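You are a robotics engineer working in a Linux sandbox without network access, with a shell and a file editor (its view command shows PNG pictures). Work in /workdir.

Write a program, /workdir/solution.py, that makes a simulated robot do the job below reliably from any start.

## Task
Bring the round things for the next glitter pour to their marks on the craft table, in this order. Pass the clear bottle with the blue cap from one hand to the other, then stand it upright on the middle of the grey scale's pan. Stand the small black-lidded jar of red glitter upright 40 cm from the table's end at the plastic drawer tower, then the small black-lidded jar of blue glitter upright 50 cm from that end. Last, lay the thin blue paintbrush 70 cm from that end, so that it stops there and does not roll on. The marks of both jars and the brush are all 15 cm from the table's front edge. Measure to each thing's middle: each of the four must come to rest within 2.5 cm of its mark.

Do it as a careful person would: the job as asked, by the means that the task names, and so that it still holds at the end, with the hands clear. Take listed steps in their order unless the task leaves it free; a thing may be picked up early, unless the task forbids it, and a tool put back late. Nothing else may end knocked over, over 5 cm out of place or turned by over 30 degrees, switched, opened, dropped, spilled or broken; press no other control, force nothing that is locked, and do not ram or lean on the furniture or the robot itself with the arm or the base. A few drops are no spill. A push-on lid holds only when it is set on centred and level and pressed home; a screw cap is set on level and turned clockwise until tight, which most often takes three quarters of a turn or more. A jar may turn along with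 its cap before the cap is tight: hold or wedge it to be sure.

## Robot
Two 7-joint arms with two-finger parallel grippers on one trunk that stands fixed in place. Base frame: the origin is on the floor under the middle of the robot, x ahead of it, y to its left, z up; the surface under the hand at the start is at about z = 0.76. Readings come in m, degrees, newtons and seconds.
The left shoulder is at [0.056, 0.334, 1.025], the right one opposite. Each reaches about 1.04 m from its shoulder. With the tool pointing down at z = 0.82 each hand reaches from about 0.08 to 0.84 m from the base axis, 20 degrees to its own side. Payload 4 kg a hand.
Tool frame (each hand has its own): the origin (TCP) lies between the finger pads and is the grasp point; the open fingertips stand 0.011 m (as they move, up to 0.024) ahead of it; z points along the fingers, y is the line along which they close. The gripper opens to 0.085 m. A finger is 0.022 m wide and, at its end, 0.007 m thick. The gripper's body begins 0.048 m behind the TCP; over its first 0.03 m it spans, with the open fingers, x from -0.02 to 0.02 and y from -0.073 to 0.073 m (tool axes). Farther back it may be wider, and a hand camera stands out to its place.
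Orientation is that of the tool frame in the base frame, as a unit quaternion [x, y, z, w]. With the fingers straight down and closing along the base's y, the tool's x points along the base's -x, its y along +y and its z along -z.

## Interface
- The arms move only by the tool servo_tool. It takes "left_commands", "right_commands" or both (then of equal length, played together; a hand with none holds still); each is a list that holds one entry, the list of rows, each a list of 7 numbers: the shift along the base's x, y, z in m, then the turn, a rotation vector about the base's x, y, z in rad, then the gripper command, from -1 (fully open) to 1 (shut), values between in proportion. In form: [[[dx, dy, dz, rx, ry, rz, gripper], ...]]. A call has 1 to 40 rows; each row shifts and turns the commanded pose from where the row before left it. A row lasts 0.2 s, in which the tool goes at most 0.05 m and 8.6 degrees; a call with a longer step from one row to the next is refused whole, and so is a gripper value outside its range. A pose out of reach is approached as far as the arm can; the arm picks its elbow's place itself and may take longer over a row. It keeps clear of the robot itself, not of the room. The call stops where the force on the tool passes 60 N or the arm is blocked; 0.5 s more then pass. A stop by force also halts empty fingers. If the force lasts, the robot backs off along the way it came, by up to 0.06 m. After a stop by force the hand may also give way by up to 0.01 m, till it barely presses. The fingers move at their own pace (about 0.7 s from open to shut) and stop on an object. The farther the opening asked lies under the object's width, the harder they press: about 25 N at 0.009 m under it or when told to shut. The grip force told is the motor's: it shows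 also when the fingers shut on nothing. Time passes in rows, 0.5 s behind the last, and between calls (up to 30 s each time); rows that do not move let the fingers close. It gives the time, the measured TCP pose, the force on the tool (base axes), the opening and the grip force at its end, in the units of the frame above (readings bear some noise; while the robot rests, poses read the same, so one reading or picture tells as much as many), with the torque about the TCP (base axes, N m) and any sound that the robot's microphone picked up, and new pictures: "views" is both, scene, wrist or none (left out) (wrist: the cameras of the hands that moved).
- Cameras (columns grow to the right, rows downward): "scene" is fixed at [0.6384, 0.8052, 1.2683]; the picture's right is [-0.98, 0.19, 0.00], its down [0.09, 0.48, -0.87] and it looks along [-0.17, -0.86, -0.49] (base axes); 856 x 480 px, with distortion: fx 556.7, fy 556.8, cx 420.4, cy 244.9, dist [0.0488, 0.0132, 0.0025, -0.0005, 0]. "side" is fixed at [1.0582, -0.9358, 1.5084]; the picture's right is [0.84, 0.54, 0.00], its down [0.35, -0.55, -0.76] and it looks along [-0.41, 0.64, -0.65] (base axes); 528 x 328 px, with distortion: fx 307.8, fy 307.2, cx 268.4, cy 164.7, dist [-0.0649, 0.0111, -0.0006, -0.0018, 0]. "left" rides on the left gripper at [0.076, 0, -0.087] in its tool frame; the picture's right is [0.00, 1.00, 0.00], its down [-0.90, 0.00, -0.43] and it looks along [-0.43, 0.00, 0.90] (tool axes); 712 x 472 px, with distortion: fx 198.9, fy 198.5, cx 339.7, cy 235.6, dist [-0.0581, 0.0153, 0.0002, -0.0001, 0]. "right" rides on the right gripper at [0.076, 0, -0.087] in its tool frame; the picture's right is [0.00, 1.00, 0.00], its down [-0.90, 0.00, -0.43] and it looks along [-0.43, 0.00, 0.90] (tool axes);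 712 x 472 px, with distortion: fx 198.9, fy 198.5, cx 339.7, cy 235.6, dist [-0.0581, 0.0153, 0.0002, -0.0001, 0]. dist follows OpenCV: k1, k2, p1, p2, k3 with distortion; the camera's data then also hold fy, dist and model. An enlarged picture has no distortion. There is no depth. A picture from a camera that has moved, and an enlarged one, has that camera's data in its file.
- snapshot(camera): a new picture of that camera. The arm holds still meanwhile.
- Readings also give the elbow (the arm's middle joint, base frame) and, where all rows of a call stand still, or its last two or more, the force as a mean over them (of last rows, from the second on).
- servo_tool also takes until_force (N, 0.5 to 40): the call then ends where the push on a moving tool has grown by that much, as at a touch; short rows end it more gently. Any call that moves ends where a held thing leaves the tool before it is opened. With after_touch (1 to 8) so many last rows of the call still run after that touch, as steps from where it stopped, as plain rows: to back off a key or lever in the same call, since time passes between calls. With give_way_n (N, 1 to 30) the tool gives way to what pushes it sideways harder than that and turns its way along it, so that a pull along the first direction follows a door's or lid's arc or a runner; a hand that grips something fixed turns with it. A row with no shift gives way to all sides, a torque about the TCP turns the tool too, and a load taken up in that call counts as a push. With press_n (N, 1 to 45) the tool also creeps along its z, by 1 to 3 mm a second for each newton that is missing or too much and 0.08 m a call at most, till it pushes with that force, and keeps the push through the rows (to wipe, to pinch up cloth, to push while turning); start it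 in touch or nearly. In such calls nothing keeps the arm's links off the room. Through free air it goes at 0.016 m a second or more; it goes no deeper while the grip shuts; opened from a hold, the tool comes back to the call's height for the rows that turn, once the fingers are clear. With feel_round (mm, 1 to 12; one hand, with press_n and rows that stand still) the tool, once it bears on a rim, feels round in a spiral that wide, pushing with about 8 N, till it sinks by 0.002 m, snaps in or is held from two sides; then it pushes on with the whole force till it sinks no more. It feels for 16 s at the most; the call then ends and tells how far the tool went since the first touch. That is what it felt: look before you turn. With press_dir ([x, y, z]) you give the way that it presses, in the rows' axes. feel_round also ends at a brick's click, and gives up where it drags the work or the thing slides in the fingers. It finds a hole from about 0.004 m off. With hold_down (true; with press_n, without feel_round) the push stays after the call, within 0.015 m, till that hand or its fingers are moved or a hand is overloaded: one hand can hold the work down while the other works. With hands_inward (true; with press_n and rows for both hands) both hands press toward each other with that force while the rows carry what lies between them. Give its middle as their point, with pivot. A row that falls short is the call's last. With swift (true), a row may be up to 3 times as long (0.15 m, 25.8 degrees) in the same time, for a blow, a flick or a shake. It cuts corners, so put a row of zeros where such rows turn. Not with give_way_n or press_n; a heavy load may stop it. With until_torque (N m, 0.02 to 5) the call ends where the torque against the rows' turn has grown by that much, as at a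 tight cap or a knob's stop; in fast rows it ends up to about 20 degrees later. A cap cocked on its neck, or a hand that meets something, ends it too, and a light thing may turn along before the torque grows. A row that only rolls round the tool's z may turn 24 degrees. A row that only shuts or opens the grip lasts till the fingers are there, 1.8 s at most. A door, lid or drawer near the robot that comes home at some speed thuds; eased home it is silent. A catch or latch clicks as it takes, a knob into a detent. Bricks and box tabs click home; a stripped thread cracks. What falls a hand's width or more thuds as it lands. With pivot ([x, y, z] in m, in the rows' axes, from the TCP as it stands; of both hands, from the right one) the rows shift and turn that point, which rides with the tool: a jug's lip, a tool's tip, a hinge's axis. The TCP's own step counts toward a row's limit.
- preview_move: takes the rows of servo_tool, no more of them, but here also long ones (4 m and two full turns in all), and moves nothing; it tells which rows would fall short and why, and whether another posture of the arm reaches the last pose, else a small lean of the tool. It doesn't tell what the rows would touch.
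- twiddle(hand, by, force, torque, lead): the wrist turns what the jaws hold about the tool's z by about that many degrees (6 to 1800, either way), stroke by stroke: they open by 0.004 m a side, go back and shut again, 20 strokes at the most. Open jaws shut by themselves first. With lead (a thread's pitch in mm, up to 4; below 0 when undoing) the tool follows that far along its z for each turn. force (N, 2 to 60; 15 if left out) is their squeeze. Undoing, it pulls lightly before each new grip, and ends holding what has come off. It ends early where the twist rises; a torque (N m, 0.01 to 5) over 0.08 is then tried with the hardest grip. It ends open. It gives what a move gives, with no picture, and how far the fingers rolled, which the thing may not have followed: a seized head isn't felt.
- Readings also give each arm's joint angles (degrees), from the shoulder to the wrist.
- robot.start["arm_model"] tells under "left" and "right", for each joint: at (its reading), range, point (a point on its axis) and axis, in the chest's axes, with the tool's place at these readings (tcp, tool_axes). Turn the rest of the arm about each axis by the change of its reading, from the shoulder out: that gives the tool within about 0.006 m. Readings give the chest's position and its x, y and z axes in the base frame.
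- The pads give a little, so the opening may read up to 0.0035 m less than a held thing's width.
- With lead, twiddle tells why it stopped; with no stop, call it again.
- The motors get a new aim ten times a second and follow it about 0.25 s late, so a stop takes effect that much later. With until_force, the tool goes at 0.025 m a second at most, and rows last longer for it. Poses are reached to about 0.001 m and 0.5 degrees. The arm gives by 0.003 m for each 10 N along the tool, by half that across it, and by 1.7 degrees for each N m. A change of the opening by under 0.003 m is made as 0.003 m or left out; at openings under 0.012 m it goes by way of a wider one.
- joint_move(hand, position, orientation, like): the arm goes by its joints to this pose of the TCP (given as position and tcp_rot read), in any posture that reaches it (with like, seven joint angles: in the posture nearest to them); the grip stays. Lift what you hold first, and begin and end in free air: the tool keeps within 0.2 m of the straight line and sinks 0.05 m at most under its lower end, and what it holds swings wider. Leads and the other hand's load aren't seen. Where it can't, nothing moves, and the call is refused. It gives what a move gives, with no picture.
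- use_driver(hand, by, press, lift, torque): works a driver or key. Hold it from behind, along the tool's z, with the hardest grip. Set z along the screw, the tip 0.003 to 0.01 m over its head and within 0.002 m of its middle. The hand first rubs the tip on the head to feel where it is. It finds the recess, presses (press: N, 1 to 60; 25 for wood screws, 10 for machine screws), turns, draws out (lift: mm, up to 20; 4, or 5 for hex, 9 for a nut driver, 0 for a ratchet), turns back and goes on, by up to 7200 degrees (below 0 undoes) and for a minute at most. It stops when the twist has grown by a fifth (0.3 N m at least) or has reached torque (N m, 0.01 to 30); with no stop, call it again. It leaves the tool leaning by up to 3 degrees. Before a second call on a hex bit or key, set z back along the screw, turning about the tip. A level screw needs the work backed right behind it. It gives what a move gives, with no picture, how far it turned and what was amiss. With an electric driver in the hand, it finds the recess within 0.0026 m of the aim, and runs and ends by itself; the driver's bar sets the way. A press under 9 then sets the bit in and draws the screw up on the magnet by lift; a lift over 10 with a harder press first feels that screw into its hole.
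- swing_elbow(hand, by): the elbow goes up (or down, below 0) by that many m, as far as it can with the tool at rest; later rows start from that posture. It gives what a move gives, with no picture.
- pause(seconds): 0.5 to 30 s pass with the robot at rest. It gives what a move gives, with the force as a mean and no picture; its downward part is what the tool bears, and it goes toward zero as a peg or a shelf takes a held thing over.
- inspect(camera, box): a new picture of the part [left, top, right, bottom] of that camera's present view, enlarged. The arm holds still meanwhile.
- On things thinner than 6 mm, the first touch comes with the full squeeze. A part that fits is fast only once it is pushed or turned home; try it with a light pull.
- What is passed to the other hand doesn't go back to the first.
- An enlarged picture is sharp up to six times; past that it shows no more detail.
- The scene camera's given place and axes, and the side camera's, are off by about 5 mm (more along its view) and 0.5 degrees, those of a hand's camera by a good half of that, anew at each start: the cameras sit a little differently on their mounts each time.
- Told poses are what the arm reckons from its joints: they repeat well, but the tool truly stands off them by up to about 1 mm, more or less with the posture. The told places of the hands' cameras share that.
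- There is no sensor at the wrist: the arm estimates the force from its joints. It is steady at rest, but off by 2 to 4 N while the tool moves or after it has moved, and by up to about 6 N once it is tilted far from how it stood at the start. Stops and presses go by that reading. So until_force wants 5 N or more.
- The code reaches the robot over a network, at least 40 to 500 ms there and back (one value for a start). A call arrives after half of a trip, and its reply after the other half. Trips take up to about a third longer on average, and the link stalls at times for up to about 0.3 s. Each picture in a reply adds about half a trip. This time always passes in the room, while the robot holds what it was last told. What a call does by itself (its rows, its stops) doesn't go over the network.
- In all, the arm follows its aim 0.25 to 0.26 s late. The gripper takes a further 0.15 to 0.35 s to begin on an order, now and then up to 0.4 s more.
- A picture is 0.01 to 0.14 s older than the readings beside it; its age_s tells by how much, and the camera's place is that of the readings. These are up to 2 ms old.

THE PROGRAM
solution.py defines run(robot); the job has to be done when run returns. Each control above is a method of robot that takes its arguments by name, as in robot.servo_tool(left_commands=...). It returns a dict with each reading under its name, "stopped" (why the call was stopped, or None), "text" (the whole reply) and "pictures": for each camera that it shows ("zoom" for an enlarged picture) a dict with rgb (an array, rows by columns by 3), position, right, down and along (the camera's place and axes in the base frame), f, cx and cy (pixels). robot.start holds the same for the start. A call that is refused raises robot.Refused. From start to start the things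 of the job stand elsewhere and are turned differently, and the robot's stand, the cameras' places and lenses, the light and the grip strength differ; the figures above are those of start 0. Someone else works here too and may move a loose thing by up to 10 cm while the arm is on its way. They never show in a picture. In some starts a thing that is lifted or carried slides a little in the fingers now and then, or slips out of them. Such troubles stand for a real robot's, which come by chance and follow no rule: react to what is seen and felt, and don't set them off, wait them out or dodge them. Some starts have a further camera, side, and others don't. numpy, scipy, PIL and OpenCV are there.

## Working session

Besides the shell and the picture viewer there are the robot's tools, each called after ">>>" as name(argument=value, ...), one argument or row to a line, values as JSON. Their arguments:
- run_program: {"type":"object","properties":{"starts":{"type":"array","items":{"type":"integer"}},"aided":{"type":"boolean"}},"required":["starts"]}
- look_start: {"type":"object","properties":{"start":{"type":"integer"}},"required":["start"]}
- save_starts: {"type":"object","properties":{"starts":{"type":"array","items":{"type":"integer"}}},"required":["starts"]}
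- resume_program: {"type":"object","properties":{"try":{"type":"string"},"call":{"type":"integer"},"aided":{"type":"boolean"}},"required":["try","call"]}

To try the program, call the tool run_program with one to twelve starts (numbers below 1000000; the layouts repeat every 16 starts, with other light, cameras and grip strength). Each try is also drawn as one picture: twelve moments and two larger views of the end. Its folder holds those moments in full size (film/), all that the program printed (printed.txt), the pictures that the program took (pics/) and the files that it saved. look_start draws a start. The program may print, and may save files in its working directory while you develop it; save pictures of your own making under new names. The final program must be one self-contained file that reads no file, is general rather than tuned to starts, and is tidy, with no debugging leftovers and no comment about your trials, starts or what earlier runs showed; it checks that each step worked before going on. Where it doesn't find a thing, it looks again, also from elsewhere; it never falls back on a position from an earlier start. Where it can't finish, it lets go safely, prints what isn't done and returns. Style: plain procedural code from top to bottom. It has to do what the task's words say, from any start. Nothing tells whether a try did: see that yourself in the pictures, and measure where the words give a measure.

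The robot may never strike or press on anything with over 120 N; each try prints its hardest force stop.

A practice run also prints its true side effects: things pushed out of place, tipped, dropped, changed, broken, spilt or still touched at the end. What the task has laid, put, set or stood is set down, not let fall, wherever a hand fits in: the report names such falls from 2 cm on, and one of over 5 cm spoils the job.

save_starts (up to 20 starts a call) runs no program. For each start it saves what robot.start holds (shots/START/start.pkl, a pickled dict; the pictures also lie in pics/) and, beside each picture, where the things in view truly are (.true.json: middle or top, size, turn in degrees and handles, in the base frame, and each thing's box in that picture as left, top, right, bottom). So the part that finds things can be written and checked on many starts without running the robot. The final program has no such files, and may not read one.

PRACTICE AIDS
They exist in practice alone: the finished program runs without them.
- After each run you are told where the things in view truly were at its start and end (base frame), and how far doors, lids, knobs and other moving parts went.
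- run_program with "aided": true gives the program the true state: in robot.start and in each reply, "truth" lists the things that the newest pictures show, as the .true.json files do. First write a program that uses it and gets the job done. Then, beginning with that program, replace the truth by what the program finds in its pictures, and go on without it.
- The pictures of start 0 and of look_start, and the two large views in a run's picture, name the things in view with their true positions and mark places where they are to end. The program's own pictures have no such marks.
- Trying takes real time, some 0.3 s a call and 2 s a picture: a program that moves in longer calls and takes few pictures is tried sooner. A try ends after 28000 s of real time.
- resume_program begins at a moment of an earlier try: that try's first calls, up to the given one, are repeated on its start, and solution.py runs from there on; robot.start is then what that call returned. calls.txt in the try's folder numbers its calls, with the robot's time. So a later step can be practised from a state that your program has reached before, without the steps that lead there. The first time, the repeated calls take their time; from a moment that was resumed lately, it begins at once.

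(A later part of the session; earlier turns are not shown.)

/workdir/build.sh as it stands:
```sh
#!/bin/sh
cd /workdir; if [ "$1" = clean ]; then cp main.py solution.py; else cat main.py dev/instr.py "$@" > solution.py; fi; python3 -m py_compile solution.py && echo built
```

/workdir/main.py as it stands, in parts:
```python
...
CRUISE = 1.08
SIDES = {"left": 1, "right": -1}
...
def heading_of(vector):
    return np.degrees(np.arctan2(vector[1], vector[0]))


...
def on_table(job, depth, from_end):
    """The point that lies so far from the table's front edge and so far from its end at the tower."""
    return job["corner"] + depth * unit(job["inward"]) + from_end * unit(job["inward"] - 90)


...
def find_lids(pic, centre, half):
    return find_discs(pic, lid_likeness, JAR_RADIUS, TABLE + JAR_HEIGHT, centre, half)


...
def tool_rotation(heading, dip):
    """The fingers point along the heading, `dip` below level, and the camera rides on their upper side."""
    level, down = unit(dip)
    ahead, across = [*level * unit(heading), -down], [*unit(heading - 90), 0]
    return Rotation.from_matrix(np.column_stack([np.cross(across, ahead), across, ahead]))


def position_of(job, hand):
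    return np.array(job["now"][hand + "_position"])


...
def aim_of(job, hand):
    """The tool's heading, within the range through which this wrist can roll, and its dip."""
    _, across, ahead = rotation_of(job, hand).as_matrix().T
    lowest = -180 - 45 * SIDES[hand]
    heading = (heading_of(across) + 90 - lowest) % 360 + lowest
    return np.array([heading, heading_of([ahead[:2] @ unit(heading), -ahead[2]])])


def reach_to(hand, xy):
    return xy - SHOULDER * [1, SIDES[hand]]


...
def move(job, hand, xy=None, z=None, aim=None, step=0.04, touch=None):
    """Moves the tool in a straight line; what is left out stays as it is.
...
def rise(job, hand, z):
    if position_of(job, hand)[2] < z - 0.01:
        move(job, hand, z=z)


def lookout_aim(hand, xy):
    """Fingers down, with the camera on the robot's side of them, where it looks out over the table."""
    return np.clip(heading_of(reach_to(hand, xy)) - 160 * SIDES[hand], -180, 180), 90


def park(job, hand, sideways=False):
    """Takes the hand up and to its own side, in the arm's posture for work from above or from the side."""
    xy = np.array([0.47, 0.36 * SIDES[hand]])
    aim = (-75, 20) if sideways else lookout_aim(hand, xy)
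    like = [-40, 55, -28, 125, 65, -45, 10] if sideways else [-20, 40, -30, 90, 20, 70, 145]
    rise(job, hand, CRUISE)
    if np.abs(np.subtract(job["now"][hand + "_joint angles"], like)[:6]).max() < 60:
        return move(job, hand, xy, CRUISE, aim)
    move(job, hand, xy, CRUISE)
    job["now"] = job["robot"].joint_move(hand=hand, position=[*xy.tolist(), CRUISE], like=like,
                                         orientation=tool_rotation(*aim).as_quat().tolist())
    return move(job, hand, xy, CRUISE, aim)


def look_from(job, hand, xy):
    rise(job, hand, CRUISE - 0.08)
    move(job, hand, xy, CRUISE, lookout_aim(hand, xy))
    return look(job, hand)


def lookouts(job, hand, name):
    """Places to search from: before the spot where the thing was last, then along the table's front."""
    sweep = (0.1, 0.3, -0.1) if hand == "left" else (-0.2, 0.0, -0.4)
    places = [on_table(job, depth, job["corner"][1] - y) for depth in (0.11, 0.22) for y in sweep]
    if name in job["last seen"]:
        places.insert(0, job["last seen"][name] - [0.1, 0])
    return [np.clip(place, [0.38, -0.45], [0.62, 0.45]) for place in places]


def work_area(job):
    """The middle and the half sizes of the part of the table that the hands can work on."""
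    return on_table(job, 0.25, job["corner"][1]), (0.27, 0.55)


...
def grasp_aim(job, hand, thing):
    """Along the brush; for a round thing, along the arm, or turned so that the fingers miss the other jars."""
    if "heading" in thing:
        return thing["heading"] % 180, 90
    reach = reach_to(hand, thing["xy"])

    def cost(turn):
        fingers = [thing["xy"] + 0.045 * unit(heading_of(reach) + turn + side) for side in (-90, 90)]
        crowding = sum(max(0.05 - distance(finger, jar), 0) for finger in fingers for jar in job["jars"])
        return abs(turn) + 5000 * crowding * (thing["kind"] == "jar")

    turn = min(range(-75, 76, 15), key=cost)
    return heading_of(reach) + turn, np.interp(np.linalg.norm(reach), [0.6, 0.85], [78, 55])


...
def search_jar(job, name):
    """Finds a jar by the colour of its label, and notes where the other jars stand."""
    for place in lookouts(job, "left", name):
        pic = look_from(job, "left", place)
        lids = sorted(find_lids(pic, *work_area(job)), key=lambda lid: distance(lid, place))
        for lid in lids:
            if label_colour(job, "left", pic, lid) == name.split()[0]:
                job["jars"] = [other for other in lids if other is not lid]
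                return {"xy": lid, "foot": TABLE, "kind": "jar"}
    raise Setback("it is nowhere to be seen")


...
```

>>> run_program(
  starts=[16],
)

```text
start 16: the program ran to its end; ended at 216 s after 133 calls; force stops 0; side effects: none; picture: runs/007_start16/film.png
truly, at the start (base frame, m): resin bottle middle [0.6, -0.115, 0.834], turned -18.0 degrees; kitchen scale pan top [0.763, 0.27, 0.778], turned -90.0 degrees; red glitter jar middle [0.62, 0.08, 0.784], turned -90.0 degrees; table front strip top [0.49, -0.2, 0.76], turned -90.0 degrees; blue glitter jar middle [0.62, -0.03, 0.784], turned -90.0 degrees; art brush middle [0.506, -0.267, 0.765], turned -90.0 degrees; lid middle [0.6, -0.115, 0.903], turned -18.0 degrees; lid middle [0.57, 0.39, 0.806], turned -90.0 degrees; lid middle [0.62, 0.08, 0.806], turned -90.0 degrees; kitchen scale tare button middle [0.659, 0.215, 0.779], slid to -0.0 (shut 0.0, open 0.002); silver glitter jar middle [0.57, 0.39, 0.784], turned -90.0 degrees; lid middle [0.62, -0.03, 0.806], turned -90.0 degrees; kitchen scale middle [0.745, 0.27, 0.769], turned -90.0 degrees; mixing cup middle [0.7, 0.45, 0.803], turned -90.0 degrees; letter mould left edge middle [0.743, 0.066, 0.765], turned to 0.0 degrees (shut 0.0, open 80.0); stir stick middle [0.484, 0.532, 0.761], turned -94.0 degrees
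truly, at the end (base frame, m): resin bottle middle [0.761, 0.268, 0.852], turned 140.0 degrees; kitchen scale pan top [0.763, 0.27, 0.778], turned -90.0 degrees; red glitter jar middle [0.51, 0.301, 0.784], turned -96.0 degrees; table front strip top [0.49, -0.2, 0.76], turned -90.0 degrees; blue glitter jar middle [0.509, 0.201, 0.784], turned -87.0 degrees; art brush middle [0.51, -0.001, 0.765], turned -90.0 degrees; lid middle [0.51, 0.301, 0.806], turned -96.0 degrees; lid middle [0.57, 0.39, 0.806], turned -90.0 degrees; lid middle [0.509, 0.201, 0.806], turned -87.0 degrees; silver glitter jar middle [0.57, 0.39, 0.784], turned -90.0 degrees; lid middle [0.761, 0.268, 0.921], turned 140.0 degrees; stir stick middle [0.484, 0.532, 0.761], turned -94.0 degrees; stir stick middle [0.516, 0.54, 0.761], turned -89.0 degrees; stir stick middle [0.548, 0.532, 0.761], turned -92.0 degrees; mixing cup middle [0.7, 0.45, 0.803], turned -90.0 degrees; stir stick middle [0.58, 0.54, 0.761], turned -87.0 degrees
truly, parts that move: kitchen scale tare button slides from 0 (shut) to 2 (open) mm: -0 at the start, -0 to -0 on the way, -0 at the end; letter mould left edge turns from 0 (shut) to 80 (open) degrees: 0 at the start, 0 to 0 on the way, 0 at the end; timer dial turns from 0 (shut) to 355 (open) degrees: 0 at the start, 0 to 0 on the way, 0 at the end; charm mould right edge turns from 0 (shut) to 80 (open) degrees: -0 at the start, -0 to -0 on the way, -0 at the end; letter mould right edge turns from 0 (shut) to 80 (open) degrees: 0 at the start, 0 to 0 on the way, 0 at the end; charm mould left edge turns from 0 (shut) to 80 (open) degrees: 0 at the start, 0 to 0 on the way, 0 at the end
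The bottle is 3 mm from its mark.
The red jar is 2 mm from its mark.
The blue jar is 1 mm from its mark.
The brush is 2 mm from its mark.
All four things are at their marks.
```

View /workdir/runs/007_start16/film.png

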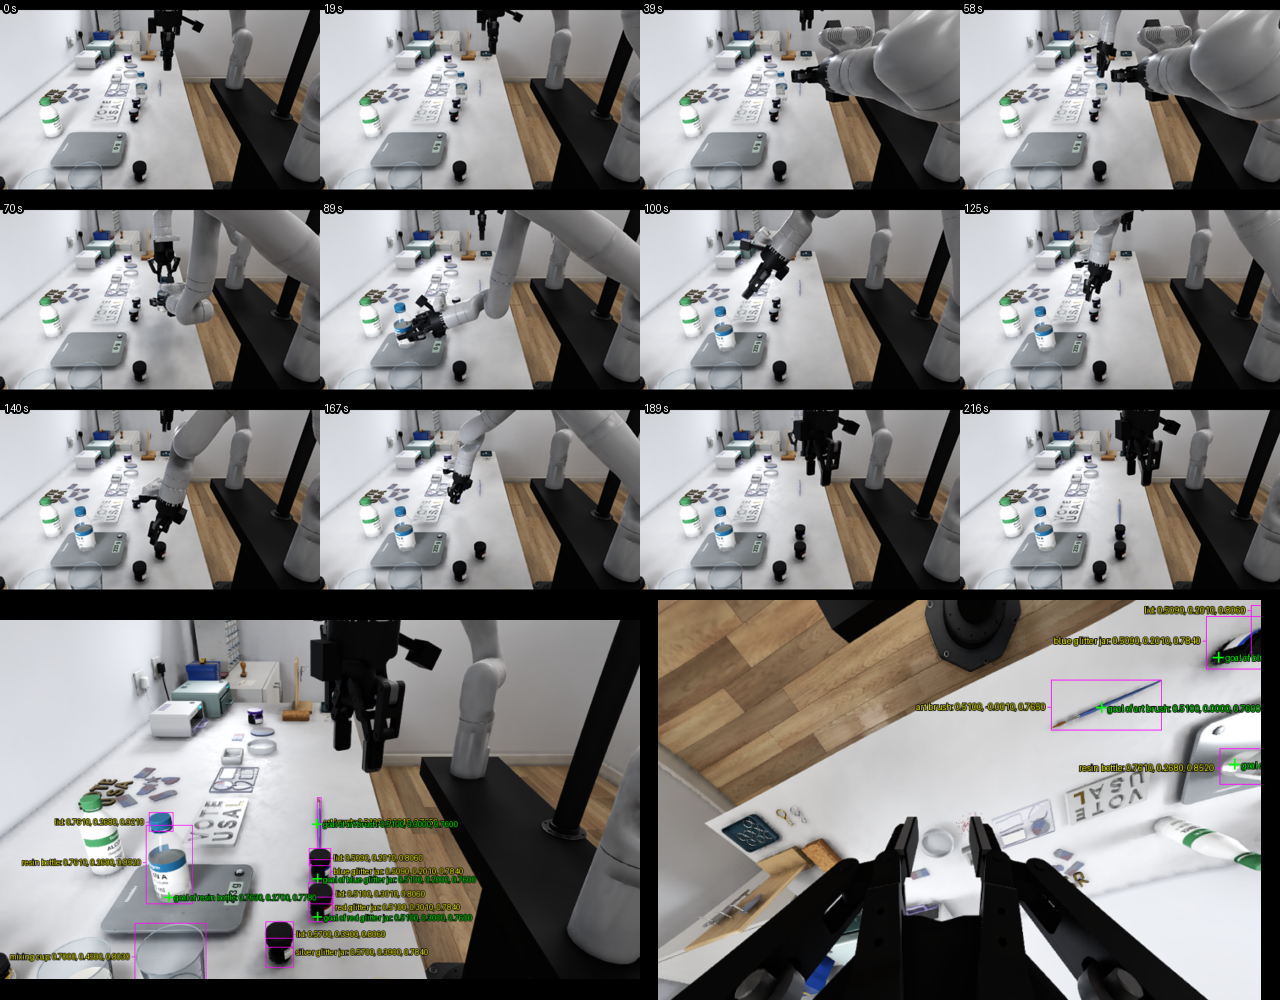

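```bash
cd /workdir && ls runs/007_start16; cut -c1-150 runs/007_start16/log.txt | sed 's/  */ /g; s/ F \[[^]]*\]//' | head -150
```

```text
calls.txt
film
film.png
log.txt
pics
printed.txt
solution.py
1.6 move left [0.47 0.361 1.08 ] [-156. 90.] j [-31 17 -36 84 10 83 151] w 0.0852 
1.6 park left [0.47 0.361 1.08 ] [-156. 90.] j [-31 17 -36 84 10 83 151] w 0.0852 
4.1 move right [ 0.47 -0.359 1.08 ] [156. 90.] j [-26 16 -29 84 8 82 153] w 0.0852 
4.1 park right [ 0.47 -0.359 1.08 ] [156. 90.] j [-26 16 -29 84 8 82 153] w 0.0852 
6.5 move left [0.47 0.549 1.08 ] [-132. 90.] j [-45 23 -26 73 10 86 152] w 0.0852 
 find_edge (<pic>,180) -> ([0.3593, 0.5329],179.988)
 find_edge (<pic>,90) -> ([0.4702, 0.6999],90.138)
12.6 move left [0.47 0.55 1.08] [48. 90.] j [-22 21 10 75 -4 85 -16] w 0.0852 
 find_edge (<pic>,180) -> ([0.3612, 0.4919],179.968)
 find_edge (<pic>,90) -> ([0.4894, 0.7026],90.585)
corner [0.36030854 0.70129191] -0.022073959819891797
19.3 move left [0.469 0.1 1.08 ] [-180. 90.] j [ 3 27 -44 72 18 87 136] w 0.0852 
 find_scale (<pic>,[0.7101, 0.1998],0.220) -> None
22.5 move left [0.47 0.301 1.08 ] [-164. 90.] j [-25 18 -39 83 11 83 150] w 0.0852 
 find_scale (<pic>,[0.7102, 0.3998],0.220) -> ([0.7622, 0.2708],0)
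25.7 move left [0.662 0.27 1.039] [-130. 90.] j [ -3 46 -26 41 19 96 116] w 0.0852 
 find_scale (<pic>,[0.7622, 0.2708],0.060) -> ([0.7602, 0.2698],0)
27.1 move left [0.662 0.271 1.079] [-130. 90.] j [ -1 46 -26 33 19 102 118] w 0.0852 
29.1 move left [0.47 0.36 1.082] [-130. 90.] j [-27 16 -30 84 8 82 127] w 0.0852 
40.2 move left [0.47 0.359 1.081] [-75. 20.] j [-40 31 4 99 122 -99 -43] w 0.0852 
40.2 park left [0.47 0.359 1.081] [-75. 20.] j [-40 31 4 99 122 -99 -43] w 0.0852 
42.4 move right [ 0.47 -0.202 1.08 ] [178. 90.] j [ -8 20 -38 80 12 84 149] w 0.0852 
 search (,right,bottle) -> {xy:[0.598, -0.1181],foot:0.760,kind:bottle}
46.8 set_opening right [ 0.47 -0.201 1.08 ] [178. 90.] j [ -8 20 -38 80 12 84 149] w 0.0705 
51.4 move right [ 0.598 -0.12 1. ] [21. 78.] j [21 30 0 75 0 63 0] w 0.0705 
52.2 move right [ 0.597 -0.118 1.001] [22. 77.] j [21 30 -1 76 0 61 0] w 0.0705 
 sight (,right,bottle,[0.598, -0.1181],0.130) -> {xy:[0.601, -0.1131],foot:0.760,kind:bottle}
53.7 move right [ 0.602 -0.113 0.944] [22. 78.] j [21 34 -1 80 0 54 0] w 0.0705 
 sight (,right,bottle,[0.601, -0.1131],0.130) -> {xy:[0.601, -0.1131],foot:0.760,kind:bottle}
55.8 move right [ 0.6 -0.112 0.912] [22. 78.] j [22 36 -1 84 1 49 0] w 0.0705 
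 sight (,right,bottle,[0.601, -0.1131],0.130) -> {xy:[0.6, -0.1141],foot:0.760,kind:bottle}
57.7 set_opening right [ 0.6 -0.112 0.913] [22. 78.] j [22 35 -1 84 1 49 0] w 0.0312 
58.9 move right [ 0.601 -0.112 0.945] [22. 78.] j [21 33 -1 81 0 54 0] w 0.0312 
 route (,[0.6009, -0.1124],[0.4901, 0.0412],0.074) -> ([0.56, -0.0924],[0.4901, 0.0412])
61.8 move right [ 0.56 -0.093 0.945] [105. 78.] j [ 4 40 -28 74 6 68 77] w 0.0312 
63.8 move right [0.491 0.04 0.945] [105. 78.] j [ 20 40 -27 74 7 64 61] w 0.0312 
64.6 set_opening left [0.47 0.359 1.081] [-75. 20.] j [-40 31 4 99 122 -99 -43] w 0.0852 
66.6 move left [0.453 0.178 0.927] [-75. 20.] j [-25 42 -4 126 102 -70 -13] w 0.0852 
67.9 move left [0.466 0.13 0.847] [-75. 20.] j [-19 56 -7 126 90 -65 1] w 0.0852 
69.5 move left [0.49 0.044 0.848] [-75. 20.] j [ -8 56 -12 123 76 -60 1] w 0.0852 
71.6 set_opening left [0.49 0.044 0.848] [-75. 20.] j [ -8 56 -12 123 76 -60 1] w 0.0564 
73.0 set_opening right [0.49 0.041 0.945] [105. 78.] j [ 20 39 -27 74 7 64 61] w 0.0612 
74.2 move right [0.49 0.04 1.005] [105. 78.] j [ 20 37 -28 67 6 74 61] w 0.0612 
76.3 move right [ 0.49 -0.109 1.05 ] [105. 78.] j [ 1 26 -30 77 1 78 77] w 0.0612 
79.6 move right [ 0.5 -0.15 1.08] [180. 90.] j [ -3 29 -44 71 20 88 142] w 0.0612 
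 find_scale (<pic>,[0.7602, 0.2698],0.130) -> ([0.7622, 0.2688],0)
 route (,[0.4903, 0.0442],[0.5602, 0.2698],0.074) -> ([0.5602, 0.2698])
83.7 move left [0.56 0.27 0.848] [-55. 20.] j [-30 55 -2 118 86 -68 -7] w 0.0564 
 rest {'left': {'width': 0.0564, 'rest': np.float64(0.8160000000000001)}}
85.9 move left [0.621 0.27 0.848] [-38. 20.] j [-25 55 -6 123 59 -65 1] w 0.0564 
 rest {'left': {'width': 0.0564, 'rest': np.float64(0.8160000000000001)}}
87.4 move left [0.68 0.27 0.848] [-22. 20.] j [-15 55 -9 123 30 -65 6] w 0.0564 
88.9 move left [0.756 0.269 0.848] [-0. 20.] j [ 1 57 -10 113 -10 -60 10] w 0.0564 
90.8 move left [0.757 0.27 0.834] [ 0. 20.] j [ 2 59 -9 112 -10 -62 10] w 0.0564 stopped in row 6 (left hand): the force on th
91.9 set_opening left [0.757 0.27 0.834] [ 0. 20.] j [ 2 59 -9 112 -10 -62 10] w 0.0848 
92.7 set_opening left [0.757 0.27 0.834] [ 0. 20.] j [ 2 59 -9 112 -10 -62 10] w 0.0848 
94.9 move left [0.686 0.269 0.864] [ 0. 20.] j [ 3 53 -10 126 -12 -70 9] w 0.0848 
97.5 move left [0.661 0.269 1. ] [-0. 50.] j [ 36 23 38 106 -36 18 25] w 0.0848 
 find_scale (<pic>,[0.7602, 0.2698],0.060) -> ([0.7642, 0.2728],0)
 sight (,left,bottle,[0.7642, 0.2728],0.130) -> {xy:[0.7622, 0.2708],foot:0.778,kind:bottle}
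99.9 move right [ 0.47 -0.36 1.08] [156. 90.] j [-32 17 -39 84 11 83 150] w 0.0612 
99.9 park right [ 0.47 -0.36 1.08] [156. 90.] j [-32 17 -39 84 11 83 150] w 0.0612 
101.1 move left [0.661 0.27 1.08 ] [-0. 50.] j [ 44 19 49 96 -25 32 14] w 0.0848 
103.0 move left [0.469 0.361 1.079] [-0. 50.] j [ 43 -16 40 124 22 29 -17] w 0.0848 
113.0 move left [0.47 0.36 1.08] [-156. 90.] j [-32 18 -39 83 11 83 150] w 0.0848 
113.0 park left [0.47 0.36 1.08] [-156. 90.] j [-32 18 -39 83 11 83 150] w 0.0848 
115.7 move left [0.47 0.101 1.081] [-180. 90.] j [ 2 28 -46 72 20 88 134] w 0.0848 
 label_colour (,left,<pic>,[0.619, 0.0799]) -> red
 search_jar (,red jar) -> {xy:[0.619, 0.0799],foot:0.760,kind:jar}
118.8 set_opening left [0.47 0.1 1.081] [-180. 90.] j [ 3 28 -46 72 20 88 134] w 0.0699 
123.5 move left [0.618 0.08 0.991] [-24. 76.] j [21 34 -5 71 4 61 -2] w 0.0699 
125.1 move left [0.619 0.08 0.89 ] [-24. 76.] j [21 40 -5 81 4 46 -3] w 0.0699 
 sight (,left,red jar,[0.619, 0.0799],0.130) -> {xy:[0.622, 0.0809],foot:0.760,kind:jar}
126.3 move left [0.622 0.08 0.84 ] [-24. 76.] j [21 44 -5 83 5 40 -3] w 0.0699 
 sight (,left,red jar,[0.622, 0.0809],0.130) -> {xy:[0.622, 0.0809],foot:0.760,kind:jar}
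129.0 move left [0.622 0.081 0.795] [-24. 76.] j [21 48 -4 85 5 34 -4] w 0.0699 
 sight (,left,red jar,[0.622, 0.0809],0.130) -> {xy:[0.621, 0.0819],foot:0.760,kind:jar}
131.1 set_opening left [0.622 0.082 0.796] [-24. 76.] j [22 48 -4 85 5 33 -4] w 0.0387 
132.3 move left [0.622 0.08 0.82 ] [-24. 76.] j [21 45 -4 84 5 36 -3] w 0.0387 
 route (,[0.6216, 0.0803],[0.5102, 0.3012],0.080) -> ([0.5102, 0.3012])
134.9 move left [0.511 0.302 0.82 ] [-30. 76.] j [-15 33 -18 116 6 21 25] w 0.0387 
136.9 move left [0.511 0.302 0.796] [-30. 76.] j [-12 36 -16 117 7 17 24] w 0.0387 stopped in row 7 (left hand): the force on
138.3 set_opening left [0.511 0.302 0.796] [-30. 76.] j [-12 36 -16 117 7 17 24] w 0.0688 
139.5 move left [0.511 0.302 0.856] [-30. 76.] j [-15 28 -19 114 5 27 25] w 0.0688 
140.3 move left [0.511 0.302 0.89 ] [-30. 76.] j [-17 25 -20 111 3 33 26] w 0.0688 
 sight (,left,red jar,[0.5102, 0.3012],0.130) -> {xy:[0.5122, 0.3022],foot:0.760,kind:jar}
141.4 move right [ 0.47 -0.36 1.08] [156. 90.] j [-32 17 -39 84 11 83 150] w 0.0612 
141.4 park right [ 0.47 -0.36 1.08] [156. 90.] j [-32 17 -39 84 11 83 150] w 0.0612 
143.0 move left [0.511 0.302 1.08 ] [-30. 76.] j [-19 12 -22 89 -2 67 28] w 0.0688 
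146.8 move left [0.47 0.36 1.08] [-156. 90.] j [-36 19 -46 83 14 84 147] w 0.0688 
146.8 park left [0.47 0.36 1.08] [-156. 90.] j [-36 19 -46 83 14 84 147] w 0.0688 
148.7 move left [0.471 0.1 1.08 ] [-180. 90.] j [ 1 30 -50 71 22 89 132] w 0.0688 
 label_colour (,left,<pic>,[0.509, 0.2999]) -> red
 label_colour (,left,<pic>,[0.568, 0.3879]) -> None
151.9 move left [0.469 0.301 1.081] [-165. 90.] j [-31 19 -48 84 14 83 147] w 0.0688 
 label_colour (,left,<pic>,[0.509, 0.3009]) -> red
 label_colour (,left,<pic>,[0.569, 0.3889]) -> None
 label_colour (,left,<pic>,[0.619, -0.0281]) -> blue
 search_jar (,blue jar) -> {xy:[0.619, -0.0281],foot:0.760,kind:jar}
154.0 set_opening left [0.47 0.301 1.081] [-165. 90.] j [-30 19 -48 84 14 83 147] w 0.0688 
158.0 move left [ 0.619 -0.028 0.99 ] [-33. 71.] j [ 28 38 -10 65 8 58 -5] w 0.0688 
159.6 move left [ 0.619 -0.028 0.889] [-33. 71.] j [28 44 -9 75 9 43 -6] w 0.0688 
 sight (,left,blue jar,[0.619, -0.0281],0.130) -> {xy:[0.622, -0.0291],foot:0.760,kind:jar}
160.8 move left [ 0.622 -0.029 0.841] [-32. 71.] j [28 48 -8 77 9 37 -7] w 0.0688 
 sight (,left,blue jar,[0.622, -0.0291],0.130) -> {xy:[0.622, -0.0291],foot:0.760,kind:jar}
163.5 move left [ 0.622 -0.029 0.795] [-33. 71.] j [28 51 -7 79 10 32 -7] w 0.0688 
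 sight (,left,blue jar,[0.622, -0.0291],0.130) -> {xy:[0.622, -0.0281],foot:0.760,kind:jar}
165.7 set_opening left [ 0.622 -0.028 0.795] [-33. 71.] j [28 51 -7 79 10 32 -7] w 0.0387 
166.9 move left [ 0.622 -0.028 0.82 ] [-33. 71.] j [28 49 -8 78 10 35 -6] w 0.0387 
 route (,[0.6223, -0.0285],[0.5101, 0.2012],0.080) -> ([0.5101, 0.2012])
169.8 move left [0.509 0.201 0.82 ] [-30. 72.] j [ 2 32 -14 119 10 13 7] w 0.0387 
171.9 move left [0.51 0.202 0.795] [-30. 72.] j [ 3 35 -12 120 11 8 7] w 0.0387 stopped in row 7 (left hand): the force on
173.1 set_opening left [0.51 0.202 0.795] [-30. 72.] j [ 3 35 -12 120 11 8 7] w 0.0688 
174.5 move left [0.509 0.202 0.855] [-30. 72.] j [ -1 28 -17 117 9 19 8] w 0.0688 
175.4 move left [0.511 0.201 0.89 ] [-30. 72.] j [ -3 24 -20 114 7 26 10] w 0.0688 
 sight (,left,blue jar,[0.5101, 0.2012],0.130) -> {xy:[0.5111, 0.2022],foot:0.760,kind:jar}
177.3 move left [0.51 0.201 1.08 ] [-30. 72.] j [ -8 10 -24 92 0 60 15] w 0.0688 
181.2 move left [0.471 0.36 1.08 ] [-156. 90.] j [-39 20 -50 83 15 84 146] w 0.0688 
181.2 park left [0.471 0.36 1.08 ] [-156. 90.] j [-39 20 -50 83 15 84 146] w 0.0688 
182.0 move right [ 0.47 -0.36 1.08] [156. 90.] j [-32 17 -38 84 11 83 150] w 0.0612 
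182.0 park right [ 0.47 -0.36 1.08] [156. 90.] j [-32 17 -38 84 11 83 150] w 0.0612 
183.4 move right [ 0.47 -0.199 1.08 ] [178. 90.] j [-12 22 -45 80 16 85 146] w 0.0612 
 search (,right,brush) -> {xy:[0.5038, -0.27],foot:0.760,heading:90.379,kind:brush}
185.8 set_opening right [ 0.47 -0.2 1.081] [178. 90.] j [-13 22 -46 80 16 85 146] w 0.04 
188.6 move right [ 0.503 -0.27 0.99 ] [90. 90.] j [ -9 24 -23 89 9 69 74] w 0.04 
189.8 move right [ 0.505 -0.27 0.93 ] [90. 90.] j [ -7 27 -22 96 12 59 72] w 0.04 
 sight (,right,brush,[0.5038, -0.27],0.130) -> {xy:[0.5042, -0.2632],foot:0.760,heading:89.981,kind:brush}
191.6 move right [ 0.504 -0.264 0.82 ] [90. 90.] j [ -4 37 -18 103 17 42 67] w 0.04 
 sight (,right,brush,[0.5042, -0.2632],0.130) -> {xy:[0.5041, -0.2647],foot:0.760,heading:89.912,kind:brush}
193.8 move right [ 0.504 -0.264 0.786] [90. 90.] j [ -3 41 -17 105 18 37 65] w 0.04 
 sight (,right,brush,[0.5041, -0.2647],0.130) -> {xy:[0.5043, -0.2655],foot:0.760,heading:89.982,kind:brush}
195.4 set_opening right [ 0.504 -0.264 0.786] [90. 90.] j [ -3 41 -17 105 18 37 65] w 0.0085 
196.4 move right [ 0.505 -0.264 0.807] [90. 90.] j [ -4 39 -18 104 17 41 66] w 0.0085 
199.2 move right [0.51 0.001 0.806] [90. 90.] j [ 28 49 -16 80 16 53 42] w 0.0085 
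201.2 move right [0.51 0.001 0.786] [90. 90.] j [ 28 51 -16 81 16 51 42] w 0.0085 stopped in row 7 (right hand): the force on
202.4 set_opening right [0.509 0.001 0.786] [90. 90.] j [ 28 51 -16 81 16 51 42] w 0.0393 
203.8 move right [0.51 0.001 0.846] [90. 90.] j [ 27 46 -18 78 15 59 43] w 0.0393 
205.0 move right [0.51 0.001 0.93 ] [90. 90.] j [ 26 41 -19 72 13 70 45] w 0.0393 
 sight (,right,brush,[0.51, 0.0012],0.130) -> {xy:[0.5076, 0.0015],foot:0.760,heading:90.248,kind:brush}
209.2 move right [0.509 0. 1.08 ] [90. 90.] j [ 28 37 -20 50 12 95 47] w 0.0393 
211.8 move right [ 0.471 -0.36 1.08 ] [156. 90.] j [-38 20 -48 83 14 84 147] w 0.0393 
211.8 park right [ 0.471 -0.36 1.08 ] [156. 90.] j [-38 20 -48 83 14 84 147] w 0.0393 
212.6 move left [0.469 0.359 1.08 ] [-156. 90.] j [-39 20 -50 83 15 84 146] w 0.0688 
212.6 park left [0.469 0.359 1.08 ] [-156. 90.] j [-39 20 -50 83 15 84 146] w 0.0688 
214.1 move left [0.53 0.181 1.08 ] [-178. 90.] j [ -9 33 -51 67 25 91 141] w 0.0688 
216.0 move left [0.469 0.361 1.081] [-156. 90.] j [-39 20 -49 83 15 84 146] w 0.0688 
216.0 park left [0.469 0.361 1.081] [-156. 90.] j [-39 20 -49 83 15 84 146] w 0.0688 
 check_marks (,(bottle,red jar,blue jar,brush)) -> ()
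```

```bash
cd /workdir && python3 - <<'E'
s=open('main.py').read()
a=s.index('def park(job'); b=s.index('def look_from(job')
s=s[:a]+'''def downward_posture(hand, xy, heading):
    """Rough joint angles with the elbow up and the fingers down, from which the wrist has room to roll."""
    swing = -SIDES[hand] * heading_of(reach_to(hand, xy))
    return [swing - 20, 40, -30, 90, 20, 70, -SIDES[hand] * heading - swing - 15]


def park(job, hand, sideways=False):
    """Takes the hand up and to its own side, with the arm set for work from above or from the side."""
    xy = np.array([0.47, 0.36 * SIDES[hand]])
    aim = (-75, 20) if sideways else lookout_aim(hand, xy)
    rise(job, hand, CRUISE)
    x, y, _ = position_of(job, hand)
    usual = downward_posture(hand, np.array([x, y]), aim_of(job, hand)[0])
    if sideways or np.abs(np.subtract(job["now"][hand + "_joint angles"], usual)).max() > 55:
        if x > 0.55:
            move(job, hand, [0.55, y])
        like = [-40, 30, 0, 100, 120, -95, -40] if sideways else downward_posture(hand, xy, aim[0])
        job["now"] = job["robot"].joint_move(hand=hand, position=[*xy.tolist(), CRUISE], like=np.array(like).tolist(),
                                             orientation=tool_rotation(*aim).as_quat().tolist())
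    move(job, hand, xy, CRUISE, aim)


'''+s[b:]
s=s.replace('''def lookouts(job, hand, name):''','''def lookouts(job, hand, name, depths=(0.16, 0.26, 0.06)):''')
s=s.replace('''    sweep = (0.1, 0.3, -0.1) if hand == "left" else (-0.2, 0.0, -0.4)
    places = [on_table(job, depth, job["corner"][1] - y) for depth in (0.11, 0.22) for y in sweep]''','''    sweep = (0.1, 0.3, -0.1) if hand == "left" else (-0.2, 0.0, -0.4)
    places = [on_table(job, depth, job["corner"][1] - y) for depth in depths for y in sweep]''')
s=s.replace('''    for place in lookouts(job, "left", name):
        pic = look_from(job, "left", place)
        job["jars"] += find_lids(pic, *work_area(job))
        if note_scale''','''    for place in lookouts(job, "left", name, (0.24, 0.14)):
        pic = look_from(job, "left", place)
        job["jars"] += find_lids(pic, *work_area(job))
        if note_scale''')
s=s.replace("[0.6, 0.85], [78, 55])","[0.62, 0.85], [84, 58])")
open('main.py','w').write(s)
E
./build.sh
```

```text
built
```

>>> run_program(
  starts=[23,28,30,31,25,19],
)

```text
start 23: the program ran to its end; ended at 281 s after 146 calls; force stops 0; side effects: none; picture: runs/008_start23/film.png
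truly, at the start (base frame, m): resin bottle middle [0.529, -0.243, 0.834], turned -86.0 degrees; kitchen scale pan top [0.713, 0.27, 0.778], turned -90.0 degrees; red glitter jar middle [0.57, 0.08, 0.784], turned -90.0 degrees; table front strip top [0.44, -0.2, 0.76], turned -90.0 degrees; blue glitter jar middle [0.57, -0.03, 0.784], turned -90.0 degrees; art brush middle [0.47, -0.265, 0.765], turned -90.0 degrees; lid middle [0.529, -0.243, 0.903], turned -86.0 degrees; lid middle [0.57, 0.08, 0.806], turned -90.0 degrees; kitchen scale tare button middle [0.609, 0.215, 0.779], slid to -0.0 (shut 0.0, open 0.002); lid middle [0.52, 0.39, 0.806], turned -90.0 degrees; silver glitter jar middle [0.52, 0.39, 0.784], turned -90.0 degrees; kitchen scale middle [0.695, 0.27, 0.769], turned -90.0 degrees; lid middle [0.57, -0.03, 0.806], turned -90.0 degrees; mixing cup middle [0.65, 0.45, 0.803], turned -90.0 degrees; letter mould left edge middle [0.693, 0.066, 0.765], turned to 0.0 degrees (shut 0.0, open 80.0); lid middle [0.87, 0.17, 0.903], turned -90.0 degrees
truly, at the end (base frame, m): resin bottle middle [0.719, 0.269, 0.852], turned 105.0 degrees; kitchen scale pan top [0.713, 0.27, 0.778], turned -90.0 degrees; red glitter jar middle [0.464, 0.298, 0.784], turned -94.0 degrees; table front strip top [0.44, -0.2, 0.76], turned -90.0 degrees; blue glitter jar middle [0.463, 0.199, 0.784], turned -85.0 degrees; art brush middle [0.461, -0.003, 0.765], turned -90.0 degrees; lid middle [0.52, 0.39, 0.806], turned -90.0 degrees; lid middle [0.464, 0.298, 0.806], turned -94.0 degrees; silver glitter jar middle [0.52, 0.39, 0.784], turned -90.0 degrees; lid middle [0.719, 0.269, 0.921], turned 105.0 degrees; lid middle [0.463, 0.199, 0.806], turned -85.0 degrees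; mixing cup middle [0.65, 0.45, 0.803], turned -90.0 degrees; kitchen scale tare button middle [0.609, 0.215, 0.779], slid to -0.0 (shut 0.0, open 0.002); stir stick middle [0.498, 0.532, 0.761], turned -92.0 degrees; stir stick middle [0.434, 0.532, 0.761], turned -94.0 degrees; stir stick middle [0.466, 0.54, 0.761], turned -89.0 degrees
truly, parts that move: kitchen scale tare button slides from 0 (shut) to 2 (open) mm: -0 at the start, -0 to -0 on the way, -0 at the end; letter mould left edge turns from 0 (shut) to 80 (open) degrees: 0 at the start, 0 to 0 on the way, 0 at the end; timer dial turns from 0 (shut) to 355 (open) degrees: 0 at the start, 0 to 0 on the way, 0 at the end; charm mould right edge turns from 0 (shut) to 80 (open) degrees: -0 at the start, -0 to -0 on the way, -0 at the end; charm mould left edge turns from 0 (shut) to 80 (open) degrees: 0 at the start, 0 to 0 on the way, 0 at the end; letter mould right edge turns from 0 (shut) to 80 (open) degrees: 0 at the start, 0 to 0 on the way, 0 at the end
Setback with the bottle: it has slipped from the right hand.
The bottle is 4 mm from its mark.
The red jar is 2 mm from its mark.
The blue jar is 3 mm from its mark.
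The brush is 3 mm from its mark.
All four things are at their marks.

start 28: the program ran to its end; ended at 208 s after 127 calls; force stops 0; side effects: none; picture: runs/008_start28/film.png
truly, at the start (base frame, m): resin bottle middle [0.659, -0.169, 0.834], turned 87.0 degrees; kitchen scale pan top [0.813, 0.22, 0.778], turned -90.0 degrees; red glitter jar middle [0.67, 0.03, 0.784], turned -90.0 degrees; table front strip top [0.54, -0.25, 0.76], turned -90.0 degrees; blue glitter jar middle [0.67, -0.08, 0.784], turned -90.0 degrees; art brush middle [0.576, -0.314, 0.765], turned -90.0 degrees; lid middle [0.659, -0.169, 0.903], turned 87.0 degrees; lid middle [0.62, 0.34, 0.806], turned -90.0 degrees; lid middle [0.67, -0.08, 0.806], turned -90.0 degrees; silver glitter jar middle [0.62, 0.34, 0.784], turned -90.0 degrees; lid middle [0.67, 0.03, 0.806], turned -90.0 degrees; kitchen scale tare button middle [0.709, 0.165, 0.779], slid to -0.0 (shut 0.0, open 0.002); stir stick middle [0.534, 0.482, 0.761], turned -94.0 degrees
truly, at the end (base frame, m): resin bottle middle [0.815, 0.216, 0.852], turned -108.0 degrees; kitchen scale pan top [0.813, 0.22, 0.778], turned -90.0 degrees; red glitter jar middle [0.559, 0.252, 0.784], turned -94.0 degrees; table front strip top [0.54, -0.25, 0.76], turned -90.0 degrees; blue glitter jar middle [0.557, 0.152, 0.784], turned -86.0 degrees; art brush middle [0.554, -0.048, 0.765], turned -90.0 degrees; lid middle [0.559, 0.252, 0.806], turned -94.0 degrees; lid middle [0.62, 0.34, 0.806], turned -90.0 degrees; silver glitter jar middle [0.62, 0.34, 0.784], turned -90.0 degrees; stir stick middle [0.534, 0.482, 0.761], turned -94.0 degrees; lid middle [0.557, 0.152, 0.806], turned -86.0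 degrees; timer dial middle [0.465, 0.59, 0.808], turned to 0.0 degrees (shut 0.0, open 355.0); stir stick middle [0.566, 0.49, 0.761], turned -89.0 degrees; stir stick middle [0.598, 0.482, 0.761], turned -92.0 degrees; kitchen timer middle [0.465, 0.59, 0.777], turned -90.0 degrees; stir stick middle [0.63, 0.49, 0.761], turned -87.0 degrees
truly, parts that move: kitchen scale tare button slides from 0 (shut) to 2 (open) mm: -0 at the start, -0 to -0 on the way, -0 at the end; timer dial turns from 0 (shut) to 355 (open) degrees: 0 at the start, 0 to 0 on the way, 0 at the end; letter mould left edge turns from 0 (shut) to 80 (open) degrees: 0 at the start, 0 to 0 on the way, 0 at the end; letter mould right edge turns from 0 (shut) to 80 (open) degrees: 0 at the start, 0 to 0 on the way, 0 at the end; charm mould left edge turns from 0 (shut) to 80 (open) degrees: 0 at the start, 0 to 0 on the way, 0 at the end; charm mould right edge turns from 0 (shut) to 80 (open) degrees: -0 at the start, -0 to -0 on the way, -0 at the end
The bottle is 7 mm from its mark.
The red jar is 3 mm from its mark.
The blue jar is 1 mm from its mark.
The brush is 4 mm from its mark.
All four things are at their marks.

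start 30: the program ran to its end; ended at 366 s after 134 calls; force stops 0; side effects: none; picture: runs/008_start30/film.png
truly, at the start (base frame, m): resin bottle middle [0.657, -0.158, 0.834], turned 23.0 degrees; kitchen scale pan top [0.813, 0.32, 0.778], turned -90.0 degrees; red glitter jar middle [0.67, 0.13, 0.784], turned -90.0 degrees; table front strip top [0.54, -0.15, 0.76], turned -90.0 degrees; blue glitter jar middle [0.67, 0.02, 0.784], turned -90.0 degrees; art brush middle [0.558, -0.225, 0.765], turned -90.0 degrees; lid middle [0.67, 0.13, 0.806], turned -90.0 degrees; lid middle [0.62, 0.44, 0.806], turned -90.0 degrees; silver key clip middle [0.505, -0.761, 0.762], turned -90.0 degrees; kitchen scale tare button middle [0.709, 0.265, 0.779], slid to -0.0 (shut 0.0, open 0.002); silver glitter jar middle [0.62, 0.44, 0.784], turned -90.0 degrees; brass key clip middle [0.495, -0.806, 0.762], turned -90.0 degrees; oval flag charm middle [0.632, -0.891, 0.912], turned -90.0 degrees; lid middle [0.67, 0.02, 0.806], turned -90.0 degrees; sanding block middle [0.65, -0.785, 0.775], turned 0.0 degrees; key ring middle [0.464, -0.895, 0.766], turned 10.0 degrees
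truly, at the end (base frame, m): resin bottle middle [0.657, -0.158, 0.834], turned 23.0 degrees; kitchen scale pan top [0.813, 0.32, 0.778], turned -90.0 degrees; red glitter jar middle [0.67, 0.13, 0.784], turned -90.0 degrees; table front strip top [0.54, -0.15, 0.76], turned -90.0 degrees; blue glitter jar middle [0.67, 0.02, 0.784], turned -90.0 degrees; art brush middle [0.558, -0.225, 0.765], turned -90.0 degrees; lid middle [0.657, -0.158, 0.903], turned 23.0 degrees; lid middle [0.62, 0.44, 0.806], turned -90.0 degrees; silver glitter jar middle [0.62, 0.44, 0.784], turned -90.0 degrees; lid middle [0.67, 0.13, 0.806], turned -90.0 degrees; kitchen scale tare button middle [0.709, 0.265, 0.779], slid to -0.0 (shut 0.0, open 0.002); coaster mould middle [0.75, -0.435, 0.768], turned -90.0 degrees; stir stick middle [0.534, 0.582, 0.761], turned -94.0 degrees; stir stick middle [0.566, 0.59, 0.761], turned -89.0 degrees; lid middle [0.67, 0.02, 0.806], turned -90.0 degrees
truly, parts that move: kitchen scale tare button slides from 0 (shut) to 2 (open) mm: -0 at the start, -0 to -0 on the way, -0 at the end; timer dial turns from 0 (shut) to 355 (open) degrees: 0 at the start, 0 to 0 on the way, 0 at the end
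Setback with the table: its corner is not to be seen.
Setback with the table: its corner is not to be seen.
Setback with the table: its corner is not to be seen.
Setback with the table: its corner is not to be seen.
Setback with the table: its corner is not to be seen.
Setback with the table: its corner is not to be seen.
Not done: bottle, red jar, blue jar, brush.

start 31: the program ran to its end; ended at 210 s after 125 calls; force stops 0; side effects: none; picture: runs/008_start31/film.png
truly, at the start (base frame, m): resin bottle middle [0.394, -0.067, 0.834], turned -20.0 degrees; kitchen scale pan top [0.763, 0.32, 0.778], turned -90.0 degrees; red glitter jar middle [0.62, 0.13, 0.784], turned -90.0 degrees; table front strip top [0.49, -0.15, 0.76], turned -90.0 degrees; blue glitter jar middle [0.62, 0.02, 0.784], turned -90.0 degrees; art brush middle [0.539, -0.227, 0.765], turned -90.0 degrees; lid middle [0.394, -0.067, 0.903], turned -20.0 degrees; lid middle [0.57, 0.44, 0.806], turned -90.0 degrees; lid middle [0.62, 0.02, 0.806], turned -90.0 degrees; silver glitter jar middle [0.57, 0.44, 0.784], turned -90.0 degrees; resin l letter middle [0.719, -0.024, 0.766], turned -90.0 degrees; stir stick middle [0.484, 0.582, 0.761], turned -94.0 degrees; kitchen scale tare button middle [0.659, 0.265, 0.779], slid to -0.0 (shut 0.0, open 0.002); lid middle [0.62, 0.13, 0.806], turned -90.0 degrees; mixing cup middle [0.7, 0.5, 0.803], turned -90.0 degrees; stir stick middle [0.548, 0.582, 0.761], turned -92.0 degrees
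truly, at the end (base frame, m): resin bottle middle [0.765, 0.32, 0.852], turned 122.0 degrees; kitchen scale pan top [0.763, 0.32, 0.778], turned -90.0 degrees; red glitter jar middle [0.511, 0.349, 0.784], turned -100.0 degrees; table front strip top [0.49, -0.15, 0.76], turned -90.0 degrees; blue glitter jar middle [0.511, 0.249, 0.784], turned -90.0 degrees; art brush middle [0.512, 0.047, 0.765], turned -89.0 degrees; lid middle [0.511, 0.349, 0.806], turned -100.0 degrees; lid middle [0.511, 0.249, 0.806], turned -90.0 degrees; lid middle [0.57, 0.44, 0.806], turned -90.0 degrees; silver glitter jar middle [0.57, 0.44, 0.784], turned -90.0 degrees; lid middle [0.765, 0.32, 0.921], turned 122.0 degrees; kitchen scale tare button middle [0.659, 0.265, 0.779], slid to -0.0 (shut 0.0, open 0.002); stir stick middle [0.484, 0.582, 0.761], turned -94.0 degrees; mixing cup middle [0.7, 0.5, 0.803], turned -90.0 degrees; stir stick middle [0.516, 0.59, 0.761], turned -89.0 degrees; stir stick middle [0.548, 0.582, 0.761], turned -92.0 degrees
truly, parts that move: kitchen scale tare button slides from 0 (shut) to 2 (open) mm: -0 at the start, -0 to -0 on the way, -0 at the end; charm mould left edge turns from 0 (shut) to 80 (open) degrees: 0 at the start, 0 to 0 on the way, 0 at the end; letter mould right edge turns from 0 (shut) to 80 (open) degrees: 0 at the start, 0 to 0 on the way, 0 at the end; timer dial turns from 0 (shut) to 355 (open) degrees: 0 at the start, 0 to 0 on the way, 0 at the end; letter mould left edge turns from 0 (shut) to 80 (open) degrees: 0 at the start, 0 to 0 on the way, 0 at the end; charm mould right edge turns from 0 (shut) to 80 (open) degrees: -0 at the start, -0 to -0 on the way, -0 at the end
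The bottle is 3 mm from its mark.
The red jar is 1 mm from its mark.
The blue jar is 1 mm from its mark.
The brush is 2 mm from its mark.
All four things are at their marks.

start 25: the program ran to its end; ended at 114 s after 64 calls; force stops 0; side effects: none; picture: runs/008_start25/film.png
truly, at the start (base frame, m): resin bottle middle [0.591, -0.119, 0.834], turned -32.0 degrees; kitchen scale pan top [0.813, 0.22, 0.778], turned -90.0 degrees; red glitter jar middle [0.67, 0.03, 0.784], turned -90.0 degrees; table front strip top [0.54, -0.25, 0.76], turned -90.0 degrees; blue glitter jar middle [0.67, -0.08, 0.784], turned -90.0 degrees; art brush middle [0.594, -0.291, 0.765], turned -90.0 degrees; lid middle [0.591, -0.119, 0.903], turned -32.0 degrees; lid middle [0.67, -0.08, 0.806], turned -90.0 degrees; lid middle [0.62, 0.34, 0.806], turned -90.0 degrees; lid middle [0.67, 0.03, 0.806], turned -90.0 degrees; silver glitter jar middle [0.62, 0.34, 0.784], turned -90.0 degrees; kitchen scale tare button middle [0.709, 0.165, 0.779], slid to -0.0 (shut 0.0, open 0.002)
truly, at the end (base frame, m): resin bottle middle [0.825, 0.219, 0.852], turned 126.0 degrees; kitchen scale pan top [0.813, 0.22, 0.778], turned -90.0 degrees; red glitter jar middle [0.67, 0.03, 0.784], turned -90.0 degrees; table front strip top [0.54, -0.25, 0.76], turned -90.0 degrees; blue glitter jar middle [0.67, -0.08, 0.784], turned -90.0 degrees; art brush middle [0.594, -0.291, 0.765], turned -90.0 degrees; lid middle [0.825, 0.219, 0.921], turned 126.0 degrees; lid middle [0.62, 0.34, 0.806], turned -90.0 degrees; kitchen scale tare button middle [0.709, 0.165, 0.779], slid to -0.0 (shut 0.0, open 0.002); lid middle [0.67, -0.08, 0.806], turned -90.0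 degrees; kitchen scale middle [0.795, 0.22, 0.769], turned -90.0 degrees; silver glitter jar middle [0.62, 0.34, 0.784], turned -90.0 degrees; lid middle [0.67, 0.03, 0.806], turned -90.0 degrees; mixing cup middle [0.75, 0.4, 0.803], turned -90.0 degrees; lid middle [0.97, 0.12, 0.903], turned -90.0 degrees; batch cup middle [0.865, 0.41, 0.798], turned -90.0 degrees
truly, parts that move: kitchen scale tare button slides from 0 (shut) to 2 (open) mm: -0 at the start, -0 to -0 on the way, -0 at the end; timer dial turns from 0 (shut) to 355 (open) degrees: 0 at the start, 0 to 0 on the way, 0 at the end; letter mould left edge turns from 0 (shut) to 80 (open) degrees: 0 at the start, 0 to 0 on the way, 0 at the end; letter mould right edge turns from 0 (shut) to 80 (open) degrees: 0 at the start, 0 to 0 on the way, 0 at the end; charm mould left edge turns from 0 (shut) to 80 (open) degrees: 0 at the start, 0 to 0 on the way, 0 at the end
Setback with the bottle: it has come to rest 13 mm from its mark.
Setback with the bottle: the left hand has not got to [0.83 0.22 1.02].
Setback with the bottle: the left hand has not got to [0.69 0.22 1.08].
Setback with the bottle: the left hand has not got to [0.69 0.22 1.08].
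Setback with the bottle: the left hand has not got to [0.69 0.22 1.08].
Setback with the bottle: the left hand has not got to [0.68 0.22 1.08].
Not done: bottle, red jar, blue jar, brush.

start 19: the program ran to its end; ended at 374 s after 134 calls; force stops 0; side effects: none; picture: runs/008_start19/film.png
truly, at the start (base frame, m): resin bottle middle [0.448, -0.201, 0.834], turned -164.0 degrees; kitchen scale pan top [0.813, 0.32, 0.778], turned -90.0 degrees; red glitter jar middle [0.67, 0.13, 0.784], turned -90.0 degrees; table front strip top [0.54, -0.15, 0.76], turned -90.0 degrees; blue glitter jar middle [0.67, 0.02, 0.784], turned -90.0 degrees; art brush middle [0.578, -0.195, 0.765], turned -90.0 degrees; lid middle [0.448, -0.201, 0.903], turned -164.0 degrees; lid middle [0.67, 0.13, 0.806], turned -90.0 degrees; lid middle [0.62, 0.44, 0.806], turned -90.0 degrees; kitchen scale tare button middle [0.709, 0.265, 0.779], slid to -0.0 (shut 0.0, open 0.002); silver glitter jar middle [0.62, 0.44, 0.784], turned -90.0 degrees; lid middle [0.67, 0.02, 0.806], turned -90.0 degrees; kitchen scale middle [0.795, 0.32, 0.769], turned -90.0 degrees; letter mould left edge middle [0.793, 0.116, 0.765], turned to 0.0 degrees (shut 0.0, open 80.0); mixing cup middle [0.75, 0.5, 0.803], turned -90.0 degrees; stir stick middle [0.534, 0.582, 0.761], turned -94.0 degrees
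truly, at the end (base frame, m): resin bottle middle [0.448, -0.201, 0.834], turned -164.0 degrees; kitchen scale pan top [0.813, 0.32, 0.778], turned -90.0 degrees; red glitter jar middle [0.67, 0.13, 0.784], turned -90.0 degrees; table front strip top [0.54, -0.15, 0.76], turned -90.0 degrees; blue glitter jar middle [0.67, 0.02, 0.784], turned -90.0 degrees; art brush middle [0.578, -0.195, 0.765], turned -90.0 degrees; lid middle [0.448, -0.201, 0.903], turned -164.0 degrees; lid middle [0.62, 0.44, 0.806], turned -90.0 degrees; silver glitter jar middle [0.62, 0.44, 0.784], turned -90.0 degrees; lid middle [0.67, 0.13, 0.806], turned -90.0 degrees; kitchen scale tare button middle [0.709, 0.265, 0.779], slid to -0.0 (shut 0.0, open 0.002); coaster mould middle [0.75, -0.435, 0.768], turned -90.0 degrees; stir stick middle [0.534, 0.582, 0.761], turned -94.0 degrees; lid middle [0.67, 0.02, 0.806], turned -90.0 degrees; stir stick middle [0.566, 0.59, 0.761], turned -89.0 degrees
truly, parts that move: kitchen scale tare button slides from 0 (shut) to 2 (open) mm: -0 at the start, -0 to -0 on the way, -0 at the end; letter mould left edge turns from 0 (shut) to 80 (open) degrees: 0 at the start, 0 to 0 on the way, 0 at the end; timer dial turns from 0 (shut) to 355 (open) degrees: 0 at the start, 0 to 0 on the way, 0 at the end
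Setback with the table: its corner is not to be seen.
Setback with the table: its corner is not to be seen.
Setback with the table: its corner is not to be seen.
Setback with the table: its corner is not to be seen.
Setback with the table: its corner is not to be seen.
Setback with the table: its corner is not to be seen.
Not done: bottle, red jar, blue jar, brush.
```

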